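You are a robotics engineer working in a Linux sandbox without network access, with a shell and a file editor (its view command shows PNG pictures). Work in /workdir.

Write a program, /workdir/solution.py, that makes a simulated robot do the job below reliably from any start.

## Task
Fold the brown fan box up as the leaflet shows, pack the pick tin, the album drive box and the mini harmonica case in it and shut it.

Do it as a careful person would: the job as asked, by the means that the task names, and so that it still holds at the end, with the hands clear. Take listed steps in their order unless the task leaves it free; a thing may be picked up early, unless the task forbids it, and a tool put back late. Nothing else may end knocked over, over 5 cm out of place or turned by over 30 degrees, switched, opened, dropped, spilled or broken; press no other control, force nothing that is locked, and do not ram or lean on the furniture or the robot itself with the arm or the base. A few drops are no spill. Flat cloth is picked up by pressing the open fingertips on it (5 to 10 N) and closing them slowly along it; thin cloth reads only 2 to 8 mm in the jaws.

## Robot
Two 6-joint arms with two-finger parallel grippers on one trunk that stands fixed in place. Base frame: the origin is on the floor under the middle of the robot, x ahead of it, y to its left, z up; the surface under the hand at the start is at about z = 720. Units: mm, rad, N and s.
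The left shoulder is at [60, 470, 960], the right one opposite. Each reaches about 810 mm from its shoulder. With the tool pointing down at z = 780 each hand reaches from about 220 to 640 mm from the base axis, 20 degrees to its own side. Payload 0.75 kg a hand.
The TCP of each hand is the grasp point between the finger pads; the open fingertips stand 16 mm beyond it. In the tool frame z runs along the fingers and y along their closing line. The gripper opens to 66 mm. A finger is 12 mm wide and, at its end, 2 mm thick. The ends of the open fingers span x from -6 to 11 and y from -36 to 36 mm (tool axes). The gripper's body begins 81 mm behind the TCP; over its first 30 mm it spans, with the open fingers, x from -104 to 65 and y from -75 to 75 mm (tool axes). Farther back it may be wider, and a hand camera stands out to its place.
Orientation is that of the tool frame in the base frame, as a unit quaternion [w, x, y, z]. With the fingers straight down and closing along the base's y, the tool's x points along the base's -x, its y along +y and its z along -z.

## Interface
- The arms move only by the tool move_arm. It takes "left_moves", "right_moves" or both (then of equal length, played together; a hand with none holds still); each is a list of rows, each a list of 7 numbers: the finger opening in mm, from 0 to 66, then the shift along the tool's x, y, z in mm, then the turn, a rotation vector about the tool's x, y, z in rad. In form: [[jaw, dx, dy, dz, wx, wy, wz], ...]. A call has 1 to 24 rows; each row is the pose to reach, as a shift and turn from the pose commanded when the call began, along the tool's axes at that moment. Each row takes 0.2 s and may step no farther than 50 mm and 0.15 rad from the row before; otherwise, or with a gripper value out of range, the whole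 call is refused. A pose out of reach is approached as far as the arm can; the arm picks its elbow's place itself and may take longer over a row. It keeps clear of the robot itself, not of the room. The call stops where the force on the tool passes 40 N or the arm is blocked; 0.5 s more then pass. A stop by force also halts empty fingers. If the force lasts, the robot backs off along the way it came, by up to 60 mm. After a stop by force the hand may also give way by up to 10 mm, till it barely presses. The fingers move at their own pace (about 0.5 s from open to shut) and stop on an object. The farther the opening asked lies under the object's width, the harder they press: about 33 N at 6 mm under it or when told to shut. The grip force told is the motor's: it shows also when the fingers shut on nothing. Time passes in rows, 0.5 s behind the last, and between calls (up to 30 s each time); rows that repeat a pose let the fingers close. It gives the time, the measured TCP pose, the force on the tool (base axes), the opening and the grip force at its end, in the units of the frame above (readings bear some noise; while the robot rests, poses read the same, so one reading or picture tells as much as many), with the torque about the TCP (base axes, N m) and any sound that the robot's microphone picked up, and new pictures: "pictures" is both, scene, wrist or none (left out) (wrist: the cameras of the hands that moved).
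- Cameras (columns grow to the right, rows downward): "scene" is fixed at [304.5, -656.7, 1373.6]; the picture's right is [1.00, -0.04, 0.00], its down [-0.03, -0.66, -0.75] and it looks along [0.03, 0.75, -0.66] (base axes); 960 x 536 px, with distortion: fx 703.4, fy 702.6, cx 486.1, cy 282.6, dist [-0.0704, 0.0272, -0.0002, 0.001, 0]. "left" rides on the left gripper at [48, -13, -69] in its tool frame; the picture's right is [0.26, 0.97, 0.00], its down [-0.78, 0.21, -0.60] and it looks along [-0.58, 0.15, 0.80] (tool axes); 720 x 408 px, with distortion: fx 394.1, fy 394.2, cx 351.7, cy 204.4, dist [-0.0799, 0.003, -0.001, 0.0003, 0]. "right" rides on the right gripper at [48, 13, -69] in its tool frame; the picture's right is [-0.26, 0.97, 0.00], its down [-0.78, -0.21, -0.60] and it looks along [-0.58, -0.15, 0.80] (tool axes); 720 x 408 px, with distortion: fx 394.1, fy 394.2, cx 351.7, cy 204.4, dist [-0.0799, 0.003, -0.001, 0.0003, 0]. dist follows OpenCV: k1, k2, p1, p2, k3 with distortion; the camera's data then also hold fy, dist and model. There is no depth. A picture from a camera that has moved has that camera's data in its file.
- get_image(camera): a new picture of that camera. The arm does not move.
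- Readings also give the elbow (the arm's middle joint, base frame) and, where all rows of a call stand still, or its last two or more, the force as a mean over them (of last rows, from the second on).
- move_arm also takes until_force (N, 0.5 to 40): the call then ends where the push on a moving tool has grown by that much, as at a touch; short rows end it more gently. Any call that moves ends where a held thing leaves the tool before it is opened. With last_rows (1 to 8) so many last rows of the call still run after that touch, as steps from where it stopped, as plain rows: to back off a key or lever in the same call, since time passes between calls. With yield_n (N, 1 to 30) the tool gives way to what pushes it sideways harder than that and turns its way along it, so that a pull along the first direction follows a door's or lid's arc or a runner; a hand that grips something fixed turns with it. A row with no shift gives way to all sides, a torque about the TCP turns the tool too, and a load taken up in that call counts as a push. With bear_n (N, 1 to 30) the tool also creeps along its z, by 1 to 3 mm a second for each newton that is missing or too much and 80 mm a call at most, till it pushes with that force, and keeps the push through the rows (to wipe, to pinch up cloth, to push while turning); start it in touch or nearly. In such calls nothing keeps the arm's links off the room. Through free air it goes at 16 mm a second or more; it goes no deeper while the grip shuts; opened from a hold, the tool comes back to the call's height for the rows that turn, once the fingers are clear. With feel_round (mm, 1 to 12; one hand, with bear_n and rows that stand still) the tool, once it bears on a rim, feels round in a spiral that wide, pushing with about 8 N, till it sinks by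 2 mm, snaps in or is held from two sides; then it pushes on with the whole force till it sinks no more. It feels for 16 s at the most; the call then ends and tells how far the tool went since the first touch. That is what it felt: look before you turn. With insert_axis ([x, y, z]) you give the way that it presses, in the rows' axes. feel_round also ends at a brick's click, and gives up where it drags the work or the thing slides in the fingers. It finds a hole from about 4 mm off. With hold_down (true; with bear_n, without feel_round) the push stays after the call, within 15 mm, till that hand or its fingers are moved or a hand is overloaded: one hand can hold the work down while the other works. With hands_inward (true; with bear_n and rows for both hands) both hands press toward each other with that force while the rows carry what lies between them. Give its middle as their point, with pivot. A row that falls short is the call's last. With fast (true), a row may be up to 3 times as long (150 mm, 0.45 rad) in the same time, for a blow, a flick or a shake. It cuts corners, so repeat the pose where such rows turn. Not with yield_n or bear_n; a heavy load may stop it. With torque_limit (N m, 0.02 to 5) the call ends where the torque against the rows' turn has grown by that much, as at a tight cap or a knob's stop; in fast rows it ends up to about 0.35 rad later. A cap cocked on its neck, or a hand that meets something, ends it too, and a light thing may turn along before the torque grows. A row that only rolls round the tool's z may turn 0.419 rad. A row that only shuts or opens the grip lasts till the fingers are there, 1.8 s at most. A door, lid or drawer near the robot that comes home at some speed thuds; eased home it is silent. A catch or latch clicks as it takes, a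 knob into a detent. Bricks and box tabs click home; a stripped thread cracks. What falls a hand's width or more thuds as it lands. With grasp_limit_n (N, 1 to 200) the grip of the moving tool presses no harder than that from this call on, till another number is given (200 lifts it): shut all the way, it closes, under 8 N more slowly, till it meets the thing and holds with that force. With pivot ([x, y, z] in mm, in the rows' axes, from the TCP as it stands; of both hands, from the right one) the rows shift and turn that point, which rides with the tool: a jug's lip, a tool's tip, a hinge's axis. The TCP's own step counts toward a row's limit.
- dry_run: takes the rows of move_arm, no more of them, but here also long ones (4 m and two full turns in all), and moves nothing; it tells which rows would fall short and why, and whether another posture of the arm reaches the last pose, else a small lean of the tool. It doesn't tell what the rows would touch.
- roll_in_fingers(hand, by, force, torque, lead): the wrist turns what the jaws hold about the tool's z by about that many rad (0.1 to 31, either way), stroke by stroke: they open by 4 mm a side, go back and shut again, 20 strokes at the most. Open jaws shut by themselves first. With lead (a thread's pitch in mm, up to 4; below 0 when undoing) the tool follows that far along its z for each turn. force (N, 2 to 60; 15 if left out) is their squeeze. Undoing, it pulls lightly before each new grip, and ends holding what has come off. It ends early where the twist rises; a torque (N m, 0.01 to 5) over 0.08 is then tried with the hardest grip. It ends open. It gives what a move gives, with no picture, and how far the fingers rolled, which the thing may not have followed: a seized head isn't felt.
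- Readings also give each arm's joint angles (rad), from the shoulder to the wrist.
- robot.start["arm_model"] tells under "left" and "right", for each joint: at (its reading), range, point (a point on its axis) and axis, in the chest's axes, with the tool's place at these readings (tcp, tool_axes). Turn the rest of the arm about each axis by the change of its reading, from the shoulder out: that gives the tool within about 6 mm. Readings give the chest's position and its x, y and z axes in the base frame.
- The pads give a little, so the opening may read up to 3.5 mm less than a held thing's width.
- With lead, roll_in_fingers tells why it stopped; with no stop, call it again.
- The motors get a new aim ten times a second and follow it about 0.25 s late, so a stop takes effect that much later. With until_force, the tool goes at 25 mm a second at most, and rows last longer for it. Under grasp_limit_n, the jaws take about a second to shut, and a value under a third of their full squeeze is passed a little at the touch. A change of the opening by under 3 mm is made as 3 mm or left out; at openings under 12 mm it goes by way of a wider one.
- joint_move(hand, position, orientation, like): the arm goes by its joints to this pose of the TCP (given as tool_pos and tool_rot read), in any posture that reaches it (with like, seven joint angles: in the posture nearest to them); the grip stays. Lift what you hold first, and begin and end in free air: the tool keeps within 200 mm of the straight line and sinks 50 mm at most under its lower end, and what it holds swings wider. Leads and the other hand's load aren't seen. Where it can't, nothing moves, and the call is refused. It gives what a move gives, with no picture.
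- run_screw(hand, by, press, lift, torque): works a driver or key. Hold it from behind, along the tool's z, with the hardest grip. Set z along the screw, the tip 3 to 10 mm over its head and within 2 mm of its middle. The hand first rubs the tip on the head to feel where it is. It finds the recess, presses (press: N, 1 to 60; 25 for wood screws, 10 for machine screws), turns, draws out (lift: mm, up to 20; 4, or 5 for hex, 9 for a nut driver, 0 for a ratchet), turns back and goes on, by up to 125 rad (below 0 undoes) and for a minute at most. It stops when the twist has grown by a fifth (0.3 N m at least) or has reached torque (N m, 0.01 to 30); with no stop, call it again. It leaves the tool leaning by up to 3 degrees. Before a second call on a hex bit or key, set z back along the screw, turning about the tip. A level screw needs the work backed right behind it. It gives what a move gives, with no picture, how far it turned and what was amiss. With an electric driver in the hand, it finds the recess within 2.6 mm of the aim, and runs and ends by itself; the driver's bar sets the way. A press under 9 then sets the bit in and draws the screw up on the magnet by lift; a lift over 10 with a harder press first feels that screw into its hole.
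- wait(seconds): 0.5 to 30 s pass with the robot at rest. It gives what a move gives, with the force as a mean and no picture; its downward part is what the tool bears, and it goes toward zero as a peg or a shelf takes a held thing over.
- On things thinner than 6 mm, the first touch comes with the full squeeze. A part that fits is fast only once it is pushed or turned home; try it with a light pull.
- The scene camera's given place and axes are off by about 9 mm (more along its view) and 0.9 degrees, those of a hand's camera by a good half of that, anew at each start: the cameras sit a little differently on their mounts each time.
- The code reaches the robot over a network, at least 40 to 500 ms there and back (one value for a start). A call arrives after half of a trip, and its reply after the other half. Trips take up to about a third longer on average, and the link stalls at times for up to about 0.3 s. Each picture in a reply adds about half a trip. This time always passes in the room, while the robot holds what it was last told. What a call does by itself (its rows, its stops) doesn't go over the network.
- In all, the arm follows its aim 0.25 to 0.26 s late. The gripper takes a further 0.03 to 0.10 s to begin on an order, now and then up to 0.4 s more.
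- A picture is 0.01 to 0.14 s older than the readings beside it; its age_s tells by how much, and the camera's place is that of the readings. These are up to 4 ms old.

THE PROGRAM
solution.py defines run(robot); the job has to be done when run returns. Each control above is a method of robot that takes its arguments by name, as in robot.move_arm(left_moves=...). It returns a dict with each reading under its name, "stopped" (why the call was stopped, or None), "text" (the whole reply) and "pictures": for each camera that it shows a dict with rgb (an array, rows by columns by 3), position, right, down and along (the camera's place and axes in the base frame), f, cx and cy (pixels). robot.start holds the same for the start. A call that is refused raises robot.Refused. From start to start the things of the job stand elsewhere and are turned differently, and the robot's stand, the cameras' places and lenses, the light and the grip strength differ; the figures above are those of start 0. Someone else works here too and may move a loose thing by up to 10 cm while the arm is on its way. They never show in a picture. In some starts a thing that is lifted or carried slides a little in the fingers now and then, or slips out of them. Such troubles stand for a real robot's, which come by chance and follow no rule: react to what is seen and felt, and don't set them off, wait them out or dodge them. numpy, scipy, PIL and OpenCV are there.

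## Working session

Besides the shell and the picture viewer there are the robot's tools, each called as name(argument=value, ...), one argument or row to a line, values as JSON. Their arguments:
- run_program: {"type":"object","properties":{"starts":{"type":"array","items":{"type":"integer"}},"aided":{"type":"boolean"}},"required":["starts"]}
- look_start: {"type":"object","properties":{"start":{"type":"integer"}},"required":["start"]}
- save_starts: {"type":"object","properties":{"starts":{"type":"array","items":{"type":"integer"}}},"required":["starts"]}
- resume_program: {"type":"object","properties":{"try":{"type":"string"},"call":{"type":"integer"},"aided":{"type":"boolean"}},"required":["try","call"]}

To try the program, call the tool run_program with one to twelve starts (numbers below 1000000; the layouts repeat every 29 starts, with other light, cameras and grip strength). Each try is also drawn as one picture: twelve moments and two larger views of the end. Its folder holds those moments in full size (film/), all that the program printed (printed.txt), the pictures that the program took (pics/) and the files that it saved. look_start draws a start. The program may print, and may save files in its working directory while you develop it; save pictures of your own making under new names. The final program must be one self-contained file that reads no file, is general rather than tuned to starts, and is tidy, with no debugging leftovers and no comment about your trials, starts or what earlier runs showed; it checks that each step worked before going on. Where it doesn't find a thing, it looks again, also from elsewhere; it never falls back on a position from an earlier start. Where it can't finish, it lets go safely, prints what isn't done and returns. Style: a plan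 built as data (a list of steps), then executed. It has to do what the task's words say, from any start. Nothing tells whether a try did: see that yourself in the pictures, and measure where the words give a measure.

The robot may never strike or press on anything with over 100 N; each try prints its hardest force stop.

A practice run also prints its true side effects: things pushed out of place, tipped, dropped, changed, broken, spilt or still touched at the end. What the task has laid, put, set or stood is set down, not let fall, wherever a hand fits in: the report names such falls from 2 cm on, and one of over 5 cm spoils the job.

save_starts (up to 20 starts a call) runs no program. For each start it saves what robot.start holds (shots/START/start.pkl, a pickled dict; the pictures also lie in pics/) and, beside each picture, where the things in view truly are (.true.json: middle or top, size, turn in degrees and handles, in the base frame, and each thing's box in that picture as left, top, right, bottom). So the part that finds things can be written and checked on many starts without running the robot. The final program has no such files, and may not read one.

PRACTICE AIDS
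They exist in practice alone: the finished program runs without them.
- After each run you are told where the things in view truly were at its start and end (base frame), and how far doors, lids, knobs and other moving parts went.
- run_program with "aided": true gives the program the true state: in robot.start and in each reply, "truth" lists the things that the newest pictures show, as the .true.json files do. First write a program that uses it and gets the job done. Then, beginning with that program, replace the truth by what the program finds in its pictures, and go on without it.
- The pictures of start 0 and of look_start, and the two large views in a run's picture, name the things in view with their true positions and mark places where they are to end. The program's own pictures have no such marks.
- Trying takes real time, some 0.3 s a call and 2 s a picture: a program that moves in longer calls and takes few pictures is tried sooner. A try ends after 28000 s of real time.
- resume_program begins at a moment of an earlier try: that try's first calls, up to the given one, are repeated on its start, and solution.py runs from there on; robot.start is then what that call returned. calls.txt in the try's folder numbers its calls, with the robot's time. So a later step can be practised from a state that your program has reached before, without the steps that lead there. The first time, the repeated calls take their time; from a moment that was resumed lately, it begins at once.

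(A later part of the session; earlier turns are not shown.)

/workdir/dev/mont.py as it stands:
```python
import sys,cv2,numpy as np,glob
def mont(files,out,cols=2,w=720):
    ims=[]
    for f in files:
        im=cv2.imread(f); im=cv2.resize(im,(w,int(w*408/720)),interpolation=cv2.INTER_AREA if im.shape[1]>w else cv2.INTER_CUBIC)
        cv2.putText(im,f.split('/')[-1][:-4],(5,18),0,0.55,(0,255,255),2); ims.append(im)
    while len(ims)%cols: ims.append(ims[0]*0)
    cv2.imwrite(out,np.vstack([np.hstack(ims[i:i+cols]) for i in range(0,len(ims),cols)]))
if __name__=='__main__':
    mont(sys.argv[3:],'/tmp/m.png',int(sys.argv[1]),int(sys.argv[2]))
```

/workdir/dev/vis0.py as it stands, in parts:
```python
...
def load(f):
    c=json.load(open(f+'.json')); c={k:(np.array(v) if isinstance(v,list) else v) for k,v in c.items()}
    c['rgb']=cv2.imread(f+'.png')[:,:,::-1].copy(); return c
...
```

resume_program(
  try="053_start17",
  call=155,
  aided=true,
)

```text
start 17: the program ran to its end; ended at 442 s after 40 calls; force stops 0; side effects: none; picture: runs/054_start17/film.png
truly, at the start (base frame, mm): brown fan box middle [441.0, 89.0, 722.0], turned 8.0 degrees; pick tin middle [438.0, -224.0, 732.0], turned 85.0 degrees; brown fan box inside top [441.0, 90.0, 723.0], turned 8.0 degrees; album drive box middle [364.0, -223.0, 733.0], turned 89.0 degrees; mini harmonica case middle [294.0, -222.0, 734.0], turned 94.0 degrees; folded tour t-shirt middle [431.0, -441.0, 772.0], turned -90.0 degrees; folded tour t-shirt middle [427.0, -439.0, 751.0], turned -89.0 degrees; merchandise tray middle [366.0, -223.0, 725.0], turned 89.0 degrees; folded tour t-shirt middle [427.0, -445.0, 730.0], turned -91.0 degrees; brown fan box left side middle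 [332.0, 72.0, 722.0], turned to 0.0 degrees (shut 90.0, open 0.0); brown fan box left front ear middle [346.0, -21.0, 722.0], turned to -0.0 degrees (shut 90.0, open 0.0); brown fan box left back ear middle [318.0, 164.0, 721.0], turned to 0.0 degrees (shut 90.0, open 0.0); brown fan box front wall middle [455.0, -4.0, 722.0], turned to -0.0 degrees (shut 90.0, open 0.0); brown fan box wall top middle [459.0, -31.0, 722.0], turned to -0.0 degrees (shut 90.0, open 0.0); brown fan box inner wall middle [463.0, -57.0, 722.0], turned to 0.0 degrees (shut 90.0, open 0.0); brown fan box back wall middle [428.0, 181.0, 722.0], turned to 0.2 degrees (shut 90.0, open 0.0)
truly, at the end (base frame, mm): brown fan box lid middle [382.0, -30.0, 766.0], turned to 95.3 degrees (shut 90.0, open 0.0); brown fan box wall top middle [378.0, -103.0, 770.0], turned to 84.0 degrees (shut 90.0, open 0.0); brown fan box back wall middle [385.0, 33.0, 746.0], turned to 87.6 degrees (shut 90.0, open 0.0); brown fan box left lid wing middle [301.0, -28.0, 748.0], turned to 92.8 degrees (shut 90.0, open 0.0); brown fan box front wall middle [378.0, -106.0, 746.0], turned to 89.4 degrees (shut 90.0, open 0.0); brown fan box right lid wing middle [460.0, -36.0, 748.0], turned to 101.0 degrees (shut 90.0, open 0.0); brown fan box lid flap middle [379.0, -94.0, 743.0], turned to 84.3 degrees (shut 90.0, open 0.0); brown fan box inner wall middle [378.0, -99.0, 747.0], turned to 95.1 degrees (shut 90.0, open 0.0); brown fan box left side middle [295.0, -32.0, 746.0], turned to 89.8 degrees (shut 90.0, open 0.0); merchandise tray middle [366.0, -223.0, 725.0], turned 89.0 degrees; brown fan box right side middle [467.0, -41.0, 746.0], turned to 91.4 degrees (shut 90.0, open 0.0); folded tour t-shirt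 middle [431.0, -441.0, 772.0], turned -90.0 degrees; folded tour t-shirt middle [427.0, -439.0, 751.0], turned -89.0 degrees; box leaflet middle [765.0, 35.0, 853.0], turned -91.0 degrees
truly, parts that move: brown fan box left side turns from 90 (shut) to 0 (open) degrees: 0 at the start, 0 to 91.5 on the way, 89.8 at the end; brown fan box left front ear turns from 90 (shut) to 0 (open) degrees: -0 at the start, -0 to 89.9 on the way, 89.9 at the end; brown fan box left back ear turns from 90 (shut) to 0 (open) degrees: 0 at the start, 0 to 90.1 on the way, 89.7 at the end; brown fan box front wall turns from 90 (shut) to 0 (open) degrees: -0 at the start, -0 to 90.4 on the way, 89.4 at the end; brown fan box wall top turns from 90 (shut) to 0 (open) degrees: -0 at the start, -0 to 84.9 on the way, 84 at the end; brown fan box inner wall turns from 90 (shut) to 0 (open) degrees: 0 at the start, 0 to 95.1 on the way, 95.1 at the end; brown fan box back wall turns from 90 (shut) to 0 (open) degrees: 0.2 at the start, -1.1 to 90.5 on the way, 87.6 at the end; brown fan box lid turns from 90 (shut) to 0 (open) degrees: 0.1 at the start, -0.5 to 95.4 on the way, 95.3 at the end
== p1 @ 155
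157 r [  70 -198   63] e[ 1 -2 -1] F[1 1 2] w60 |  
158 r [  65 -200    7] e[-4 -4 -1] F[-6 -2  2] w60 |  
159 r [  66 -200    7] e[-4 -3 -1] F[-4 -2  3] w41 |  
160 r [43  5 72] e[-2  1  0] F[-7 -8  0] w41 | inner=95 
161 r [43  4  6] e[-2  0  0] F[-6 -9  4] w41 |  box[ 2 -1] 0 
162 r [44  5  4] e[-2  1 -2] F[-3 -3  2] w47 | lid=9 box[ 7 -4] 3 
163 r [ 46  -9 111] e[1 1 1] F[ 7 10 -2] w47 |  box[ 7 -4] 3 
pick tin [38.4  8.1 11. ] 89.0
== p2 @ 163
165 r [ -22 -196   63] e[-1  0 -1] F[0 1 3] w54 |  
166 r [ -21 -196    8] e[ 0 -1  0] F[0 0 3] w54 |  
167 r [ -20 -195    8] e[1 0 0] F[1 1 5] w35 |  
168 r [-6  5 72] e[0 1 0] F[-5 -7  2] w35 |  
169 r [-6  6  7] e[0 2 1] F[0 0 3] w35 |  
170 r [-7  6  6] e[-1  2  0] F[-2 -3  1] w41 |  
171 r [ -5  -9 112] e[1 1 2] F[ 4  6 -3] w41 |  
album drive box [-5.6  7.  12. ] 91.0
== p3 @ 171
173 r [ -92 -195   62] e[-1  0 -2] F[1 1 3] w48 |  
174 r [ -94 -197    5] e[-3 -2 -3] F[-1 -2  4] w48 |  
175 r [ -93 -196    5] e[-2 -2 -3] F[ 0 -1  4] w29 |  
176 r [-53   1  70] e[-2 -3 -2] F[-4 -7  0] w29 |  
177 r [-53   1   6] e[-1 -3  0] F[-2 -4  3] w29 | s-=91 box[-4 -1] -1 
178 r [-52   1   5] e[-1 -3 -1] F[-2 -4  2] w35 | s-=89 box[-7 -2] -2 
179 r [-51 -12 107] e[ 0 -2 -3] F[ 0  0 -4] w35 |  box[-7 -2] -2 
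mini harmonica case [-45.8   4.4  13. ] 90.0
== shut @ 179
180 r [-42  -9 120] e[2 0 0] F[ 1  0 -4] w35 |  
182 r [ -2 -74  35] e[-2 -1 -3] F[-6 -4  4] w0 |  
184 l [ -4  68 151] e[-4  0 -2] F[-6  5  2] w0 | lid=14 
185 l [ -4  19 105] e[-4 -2  1] F[-4  5  4] w0 | lid=41 back=90 be-=90 
186 l [-3 -1 83] e[-3  1 -4] F[-6  8  2] w0 | lid=65 
187 r [  0 -85  79] e[ 0  1 -3] F[-5 -4  2] w0 |  
188 r [ -1 -78  65] e[-1 -3 -4] F[-4 -8  2] w0 | flap=65 
189 r [ -1 -57  52] e[-1 -3 -6] F[-2 -8  0] w0 | flap=101 
190 l [  0 -11  74] e[ 0 -1  6] F[-6 11 15] w0 | flap=125 lid=72 box[ 4 -8] -1 
191 r [   1 -139  120] e[1 1 0] F[ 5  5 -4] w0 | lid=81 flap=94 back=88 box[ 4 -7] -1 
192 l [ -2 -11  49] e[-2  1 -4] F[ 1 -1 11] w0 | lid=95 flap=84 box[ 3 -7] -1 
193 l [  1   0 120] e[1 0 0] F[ 6 -6 -4] w0 |  box[ 3 -7] -1 
   box [381.8 -39.9] -3.3
== end @ 195
{'s+': 92, 'fe+': 90, 'be+': 90, 's-': 89, 'be-': 90, 'fe-': 90, 'inner': 95, 'top': 84, 'front': 90, 'back': 88, 'w+': 102, 'w-': 93, 'flap': 84, 'lid': 95}
```

View /workdir/runs/054_start17/film.png

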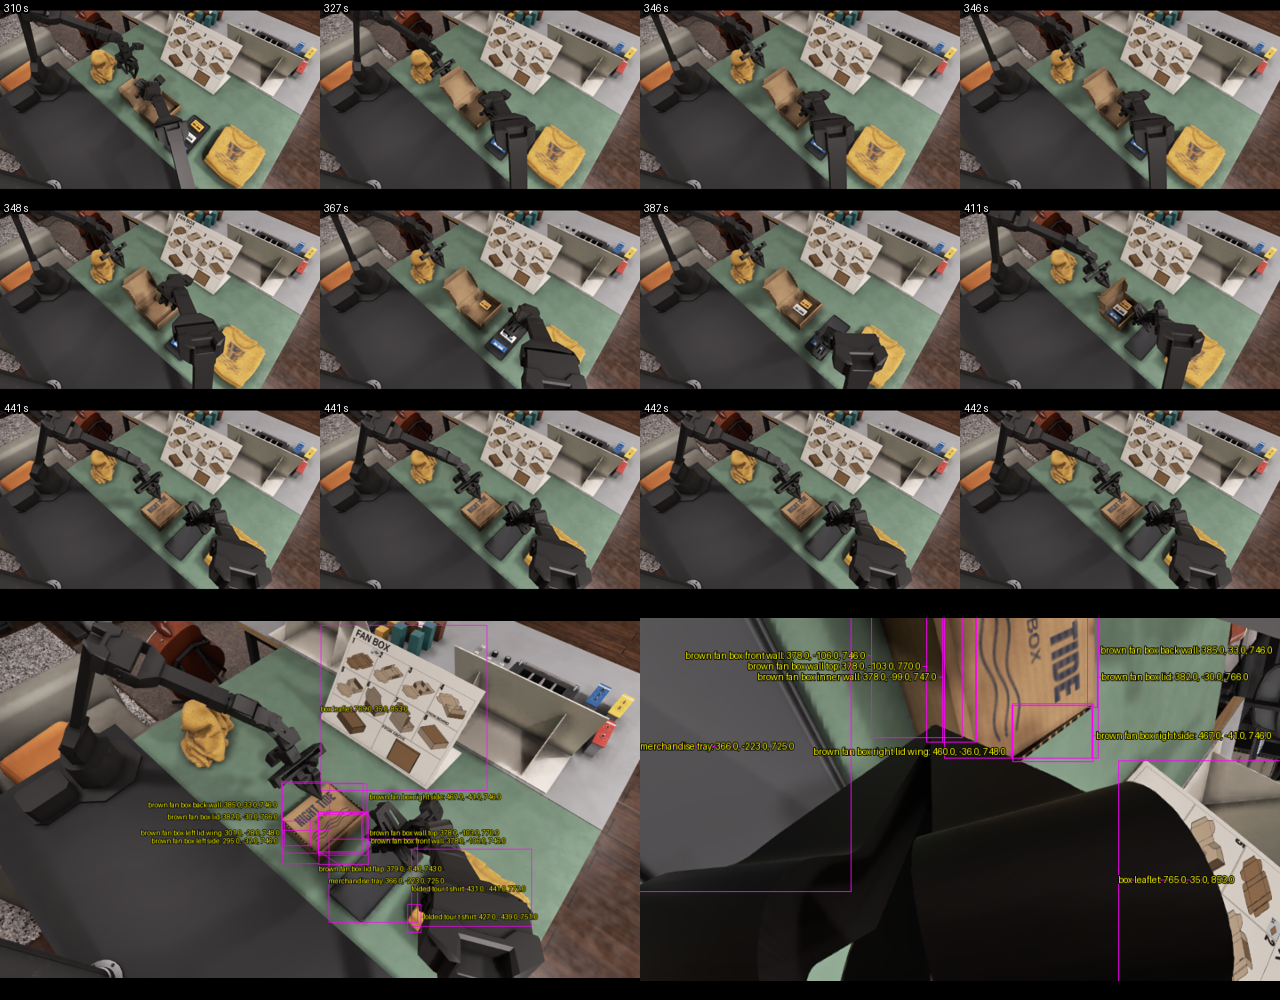

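```bash
cd /workdir; ls runs/054_start17/pics | grep png | tr '\n' ' '; python3 dev/mont.py 2 720 runs/054_start17/pics/{157_right,163_right,179_right,186_left}.png
```

```text
199_scene.png 201_right.png 204_right.png 207_right.png 210_right.png 213_right.png 216_right.png 218_right.png 222_right.png 225_right.png 233_left.png 234_right.png 236_right.png 237_left.png 243_scene.png [ WARN:0@0.007] global loadsave.cpp:275 findDecoder imread_('runs/054_start17/pics/157_right.png'): can't open/read file: check file path/integrity
Traceback (most recent call last):
  File "/workdir/dev/mont.py", line 10, in <module>
    mont(sys.argv[3:],'/tmp/m.png',int(sys.argv[1]),int(sys.argv[2]))
    ~~~~^^^^^^^^^^^^^^^^^^^^^^^^^^^^^^^^^^^^^^^^^^^^^^^^^^^^^^^^^^^^^
  File "/workdir/dev/mont.py", line 5, in mont
    im=cv2.imread(f); im=cv2.resize(im,(w,int(w*408/720)),interpolation=cv2.INTER_AREA if im.shape[1]>w else cv2.INTER_CUBIC)
                                                                                          ^^^^^^^^
AttributeError: 'NoneType' object has no attribute 'shape'
```

View /tmp/m.png

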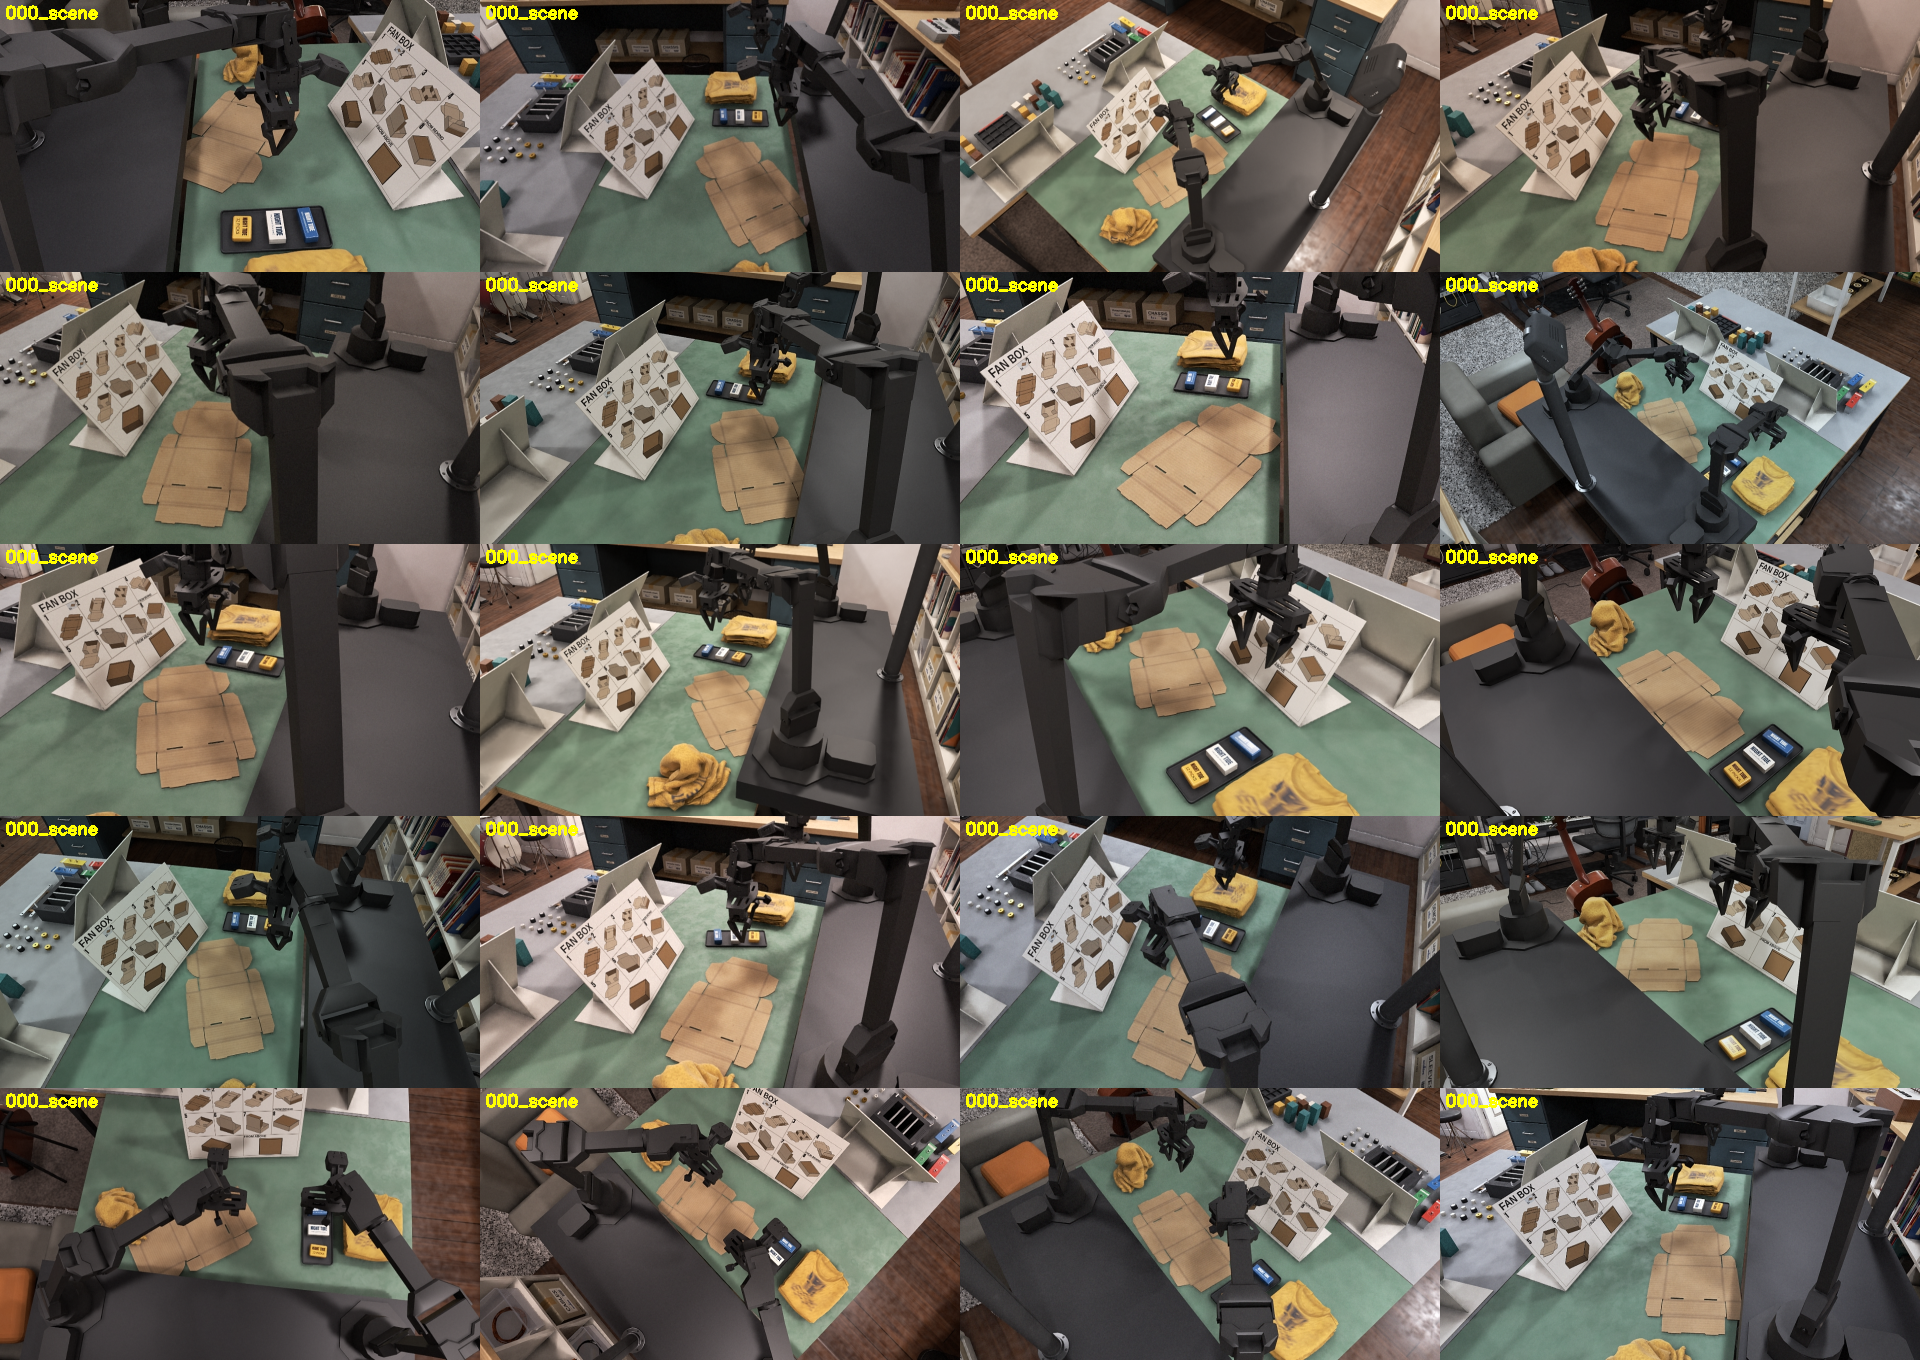

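```bash
cd /workdir; rm /tmp/m.png; python3 dev/mont.py 2 720 runs/054_start17/pics/{201_right,207_right,225_right,233_left}.png
```

```text
(no output)
```

View /tmp/m.png

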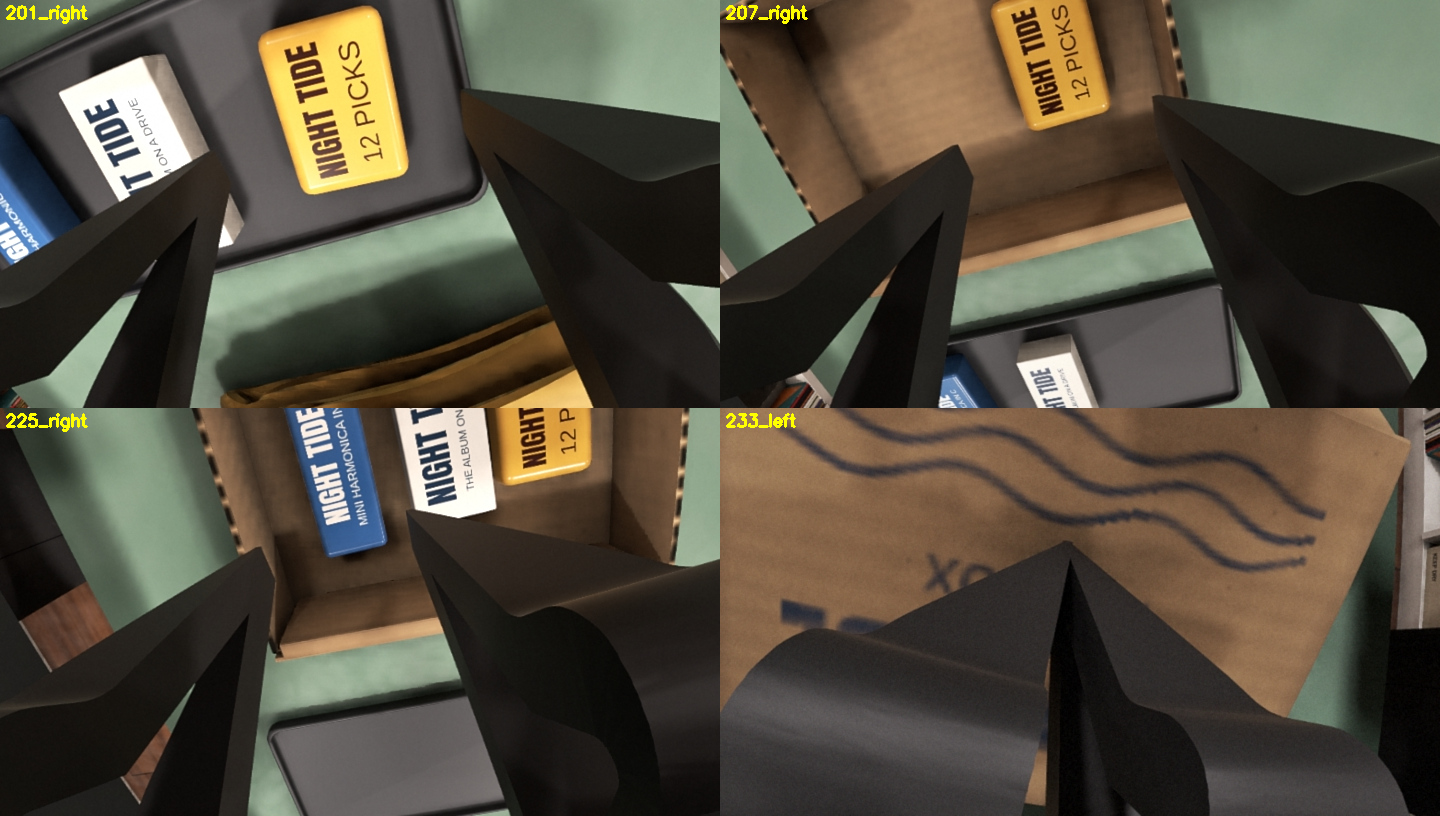

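```bash
cd /workdir; cp -r src /tmp/src_054; mkdir -p keep; cp -r src keep/src_054; cat dev/cal1.py dev/e3.py dev/lib0.py | head -150; python3 - <<'EOF'
import pickle
L=pickle.load(open('runs/005_start12/log.pkl','rb'))
print(type(L),len(L),type(L[0]), L[0].keys() if isinstance(L[0],dict) else [type(a) for a in L[0]])
EOF
```

```text
from fit0 import *
exec(open('kin.py').read())
out=pickle.load(open('/tmp/fits.pkl','rb'))
np.set_printoptions(precision=2,suppress=True,linewidth=220)
BB={12:boxT(422,25,-159),17:boxT(441.5,90,8)}
def q2R(q): return Rot.from_quat([q[1],q[2],q[3],q[0]]).as_matrix()
def gtorque(h,q):
    p,R,ax,pt=chain(h,q); ms=[(0.8,(pt[1]+pt[2])/2,1),(0.7,(pt[2]+pt[3])/2,2),(0.9,pt[3]+R[:,2]*90-R[:,0]*15,5)]
    return np.array([sum(ax[j]@np.cross(c-pt[j],[0,0,-9.81*m]) for m,c,k in ms if k>=j) for j in range(6)])/1e3
for s in(12,17):
  for h in('left','right'):
    D=[]
    for s_,x,F in out:
        if s_!=s or x['h']!=h or F['rms']>1 or np.abs(F['x'][3:]).max()>16: continue
        r=x['r']; q=qread(r,h); p,R,ax,pt=chain(h,q); c=r['pictures'][h]; Rc,tc=camRt(c); B=BB[s]
        Rt,tt=B[0]@F['Rt'][0],B[0]@F['Rt'][1]+B[1]
        e=np.r_[Rot.from_matrix(Rt@Rc.T).as_rotvec(),tt-tc]
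        A=np.kron(np.eye(2),B[0]); C=A@F['cov']@A.T*1.0+np.diag([.002]*3+[.4]*3)**2
        J=np.c_[ax,np.cross(ax,tc-pt)].T
        M=np.block([[R,np.zeros((3,3))],[np.zeros((3,3)),R]])
        Bs=np.c_[np.r_[np.eye(3),np.cross(np.eye(3),tc-B[1]).T],np.r_[np.zeros((3,3)),np.eye(3)]]
        D.append(dict(e=e,W=np.linalg.cholesky(np.linalg.inv(C)).T,J=J,M=M,Bs=Bs,g=gtorque(h,q),d=qread(r,h)-x['q1'],q=q,pe=np.array(r[h+'_tool_pos'])-p,R=R))
    print(s,h,len(D),'fk err',np.mean([d['pe'] for d in D],0),np.std([d['pe'] for d in D],0))
    def model(names):
        blocks={'mount':(lambda d:d['M'],[.05]*3+[8]*3),'base':(lambda d:d['Bs'],[.02]*3+[5]*3),'off':(lambda d:d['J'],[.04]*6),'flex':(lambda d:d['J']*d['g'],[.02]*6),'back':(lambda d:d['J']*np.tanh(d['g']/.03),[.02]*6),
          'dir':(lambda d:d['J']*np.tanh((d['d']-[0,.02,.008,0,0,0])/.003),[.01]*6),'gain':(lambda d:d['J']*(d['q']-[.9,.65,1.4,0,1,0]),[.02]*6),'sin':(lambda d:np.c_[d['J']*np.sin(d['q']),d['J']*np.cos(d['q'])],[.02]*12)}
        sig=np.concatenate([blocks[n][1] for n in names]); As=[np.hstack([blocks[n][0](d) for n in names]) for d in D]; w=np.ones(len(D))
        for it in range(6):
            A=np.vstack([wi*d['W']@a for wi,d,a in zip(w,D,As)]+[np.diag(1/sig)]); y=np.concatenate([wi*d['W']@d['e'] for wi,d in zip(w,D)]+[sig*0])
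            x=np.linalg.lstsq(A,y,rcond=None)[0]; chi=np.array([np.mean((d['W']@(d['e']-a@x))**2) for d,a in zip(D,As)]); w=1/np.sqrt(1+chi/4)
        res=np.array([d['e']-a@x for d,a in zip(D,As)]); tip=np.array([r[3:]+np.cross(r[:3],d['R']@[-48,0,85]) for r,d in zip(res,D)])
        print('  ',names,'chi',np.median(chi).round(1),'tip med',np.median(np.abs(tip),0)*1.48,'rot',np.degrees(np.median(np.abs(res[:,:3]),0)*1.48))
        return x,sig
    for nm in (['mount','base'],['mount','base','off'],['mount','base','off','flex'],['mount','base','off','back'],['mount','base','off','dir'],['mount','base','off','gain'],['mount','base','off','sin'],['mount','base','off','flex','back','dir','gain']):
        x,sig=model(nm)
    print(np.where(sig<1,np.degrees(x),x).reshape(-1,6))
def run(robot):
    b=Bot(robot); rng=np.random.default_rng(int(robot.start['left_tool_pos'][0]))
    T=truth(robot.start)['brown fan box']; RB=Rz(T['yaw']); c=np.array(T['centre']); c[2]=720
    body=np.array([[x,y,z] for x in(-110,70) for y in(-75,75) for z in(-81,-170)]+[[x,y,16] for x in(-6,11) for y in(-36,36)])
    log=[]
    def ok(h,q):
        p,R=fk(h,q); P=body@R.T+p
        return P[:,2].min()>745 and np.all(P[:,0]<570+0.45*(P[:,2]-720)) and np.all((P[:,0]>215)|(P[:,2]>900)) and np.all((np.abs(P[:,1])<330)|(P[:,2]>850))
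    def jmove(h,q0,q1,pictures='none',jaw=66):
        n=int(np.ceil(np.abs(q1-q0).max()/0.03))+1
        P=[fk(h,q0+(q1-q0)*i/n) for i in range(1,n+1)]
        keep=[]; pl,Rl=b.cmd[h]
        for i,(p,R) in enumerate(P):
            if i==n-1 or np.linalg.norm(P[i+1][0]-pl)>45 or Rot.from_matrix(Rl.T@P[i+1][1]).magnitude()>0.135: keep.append((p,R,jaw)); pl,Rl=p,R
        r=b.go(h,keep,step=49,astep=0.149,pictures=pictures)
        log.append(dict(h=h,q0=q0,q1=q1,r={k:v for k,v in r.items()}))
    park={'left':np.array([0.2,-0.3,1.9,0,1.4,0.2]),'right':np.array([0.2,-0.3,1.9,0,1.4,0.2])}
    for h in park:
        p,R=fk(h,qread(robot.start,h)); print(p-b.pose(h)[0])
        b.jm(h,*fk(h,park[h]),like=list(np.insert(park[h],2,0))); b.show(h)
    for h in park:
        q=park[h]; n=0; s=SIDE[h]
        while n<24:
            t=np.radians(rng.uniform(0,50)); az=np.radians(s*rng.uniform(0,130))
            z=np.array([np.sin(t)*np.cos(az),np.sin(t)*np.sin(az),-np.cos(t)]); R=frame(z,y=[0,1,0])@rz(rng.uniform(-3,3))
            p=c+RB@[rng.uniform(-130,130),rng.uniform(-170,200),rng.uniform(50,150)]
            q1=ik(h,p,R,590)
            if q1 is None or q1[4]<0.35: continue
            cam=p+R@[48,13*s,-69]; al=R@[-0.58,-0.15*s,0.8]
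            if al[2]>-0.6: continue
            hit=RB.T@(cam+al*(720-cam[2])/al[2]-c)
            if abs(hit[0])>100 or not -170<hit[1]<200: continue
            if not all(ok(h,q+(q1-q)*u) for u in np.linspace(0.1,1,15)): continue
            jmove(h,q,q1,'wrist'); q=q1; n+=1
            if n%4==0:
                for k in range(3):
                    q1=q+rng.normal(0,1,6)*[.015,.015,.02,.04,.04,.04]
                    if ik(h,*fk(h,q1)) is not None: jmove(h,q,q1,'wrist' if k==2 else 'none'); q=q1
        p,R=b.cmd[h]; b.go(h,[(p+[0,-s*40,120],R)])
        b.jm(h,*fk(h,park[h]),like=list(np.insert(park[h],2,0)))
    r=robot.get_image(camera='scene')
    pickle.dump(dict(log=log,scene=r,start=robot.start),open('log.pkl','wb'))
import numpy as np, cv2, pickle, json
from scipy.spatial.transform import Rotation as Rot
np.set_printoptions(precision=1,suppress=True,linewidth=200)
def q2R(q): return Rot.from_quat([q[1],q[2],q[3],q[0]]).as_matrix()
def R2q(R):
    q=Rot.from_matrix(R).as_quat(); return [float(q[3]),float(q[0]),float(q[1]),float(q[2])]
def unit(v): v=np.array(v,float); return v/np.linalg.norm(v)
def frame(z,y=None,x=None):
    z=unit(z)
    if y is not None:
        y=np.array(y,float); y=unit(y-z*(y@z)); x=np.cross(y,z)
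    else:
        x=np.array(x,float); x=unit(x-z*(x@z)); y=np.cross(z,x)
    return np.c_[x,y,z]
def Rz(a): return Rot.from_euler('z',a,degrees=True).as_matrix()
class Bot:
    def __init__(s,robot,cmd=None):
        s.r=robot; s.last=robot.start
        s.cmd={h:(np.array(s.last[h+'_tool_pos']),q2R(s.last[h+'_tool_rot'])) for h in('left','right')}
        s.jaw={h:min(66,s.last[h+'_width']) for h in('left','right')}
        s.n=0
    def pose(s,h): return np.array(s.last[h+'_tool_pos']),q2R(s.last[h+'_tool_rot'])
    def jm(s,h,p,R,like=None):
        kw={} if like is None else dict(like=like)
        s.last=s.r.joint_move(hand=h,position=[float(v) for v in p],orientation=R2q(R),**kw)
        s.cmd[h]=(np.array(p,float),R); return s.last
    def go(s,h,way,step=30,astep=0.14,pictures='none',**kw):
        p,R=s.cmd[h]; j=s.jaw[h]; P=[]
        for w in way:
            p1=p if w[0] is None else np.array(w[0],float); R1=R if len(w)<2 or w[1] is None else w[1]; j1=w[2] if len(w)>2 else j
            rv=Rot.from_matrix(R.T@R1).as_rotvec()
            n=max(1,int(np.ceil(max(np.linalg.norm(p1-p)/step,np.linalg.norm(rv)/astep))))
            for i in range(1,n+1): P.append((p+(p1-p)*i/n,R@Rot.from_rotvec(rv*i/n).as_matrix(),j1))
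            p,R,j=p1,R1,j1
        while P:
            C,P=P[:24],P[24:]
            p0,R0=s.cmd[h]
            rows=[[float(j),*map(float,R0.T@(p-p0)),*map(float,Rot.from_matrix(R0.T@R).as_rotvec())] for p,R,j in C]
            s.last=s.r.move_arm(**{h+'_moves':rows},pictures='none' if P else pictures,**kw)
            s.cmd[h]=C[-1][:2]; s.jaw[h]=C[-1][2]
            if s.last['stopped']:
                print('STOP',h,s.last['stopped']); s.cmd[h]=s.pose(h); break
        return s.last
    def show(s,h,tag=''):
        p,R=s.pose(h); pc,Rc=s.cmd[h]
        print(tag,h,'t',s.last['time'],'p',p,'err',p-pc,'rot',np.degrees(Rot.from_matrix(R@Rc.T).as_rotvec()),'F',np.array(s.last[h+'_ft_force']),'w',s.last[h+'_width'],s.last[h+'_gripper_force'])
def truth(r):
    T={}
    t=r.get('truth')
    if isinstance(t,dict): t=t.get('things',t)
    for x in t or []: T.setdefault(x['name'].replace('brown fan box ',''),x)
    return T
def angles(r):
    return {k:v['now'] for k,v in truth(r).items() if 'now' in v}
def boxpose(r):
    t=truth(r).get('brown fan box'); return t and (t['centre'],t['yaw'],t['tilt'])
def tipTCP(tip,R,y=0): return np.array(tip,float)-R@np.array([2.5,y,16.])Traceback (most recent call last):
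  File "<stdin>", line 3, in <module>
KeyError: 0
```

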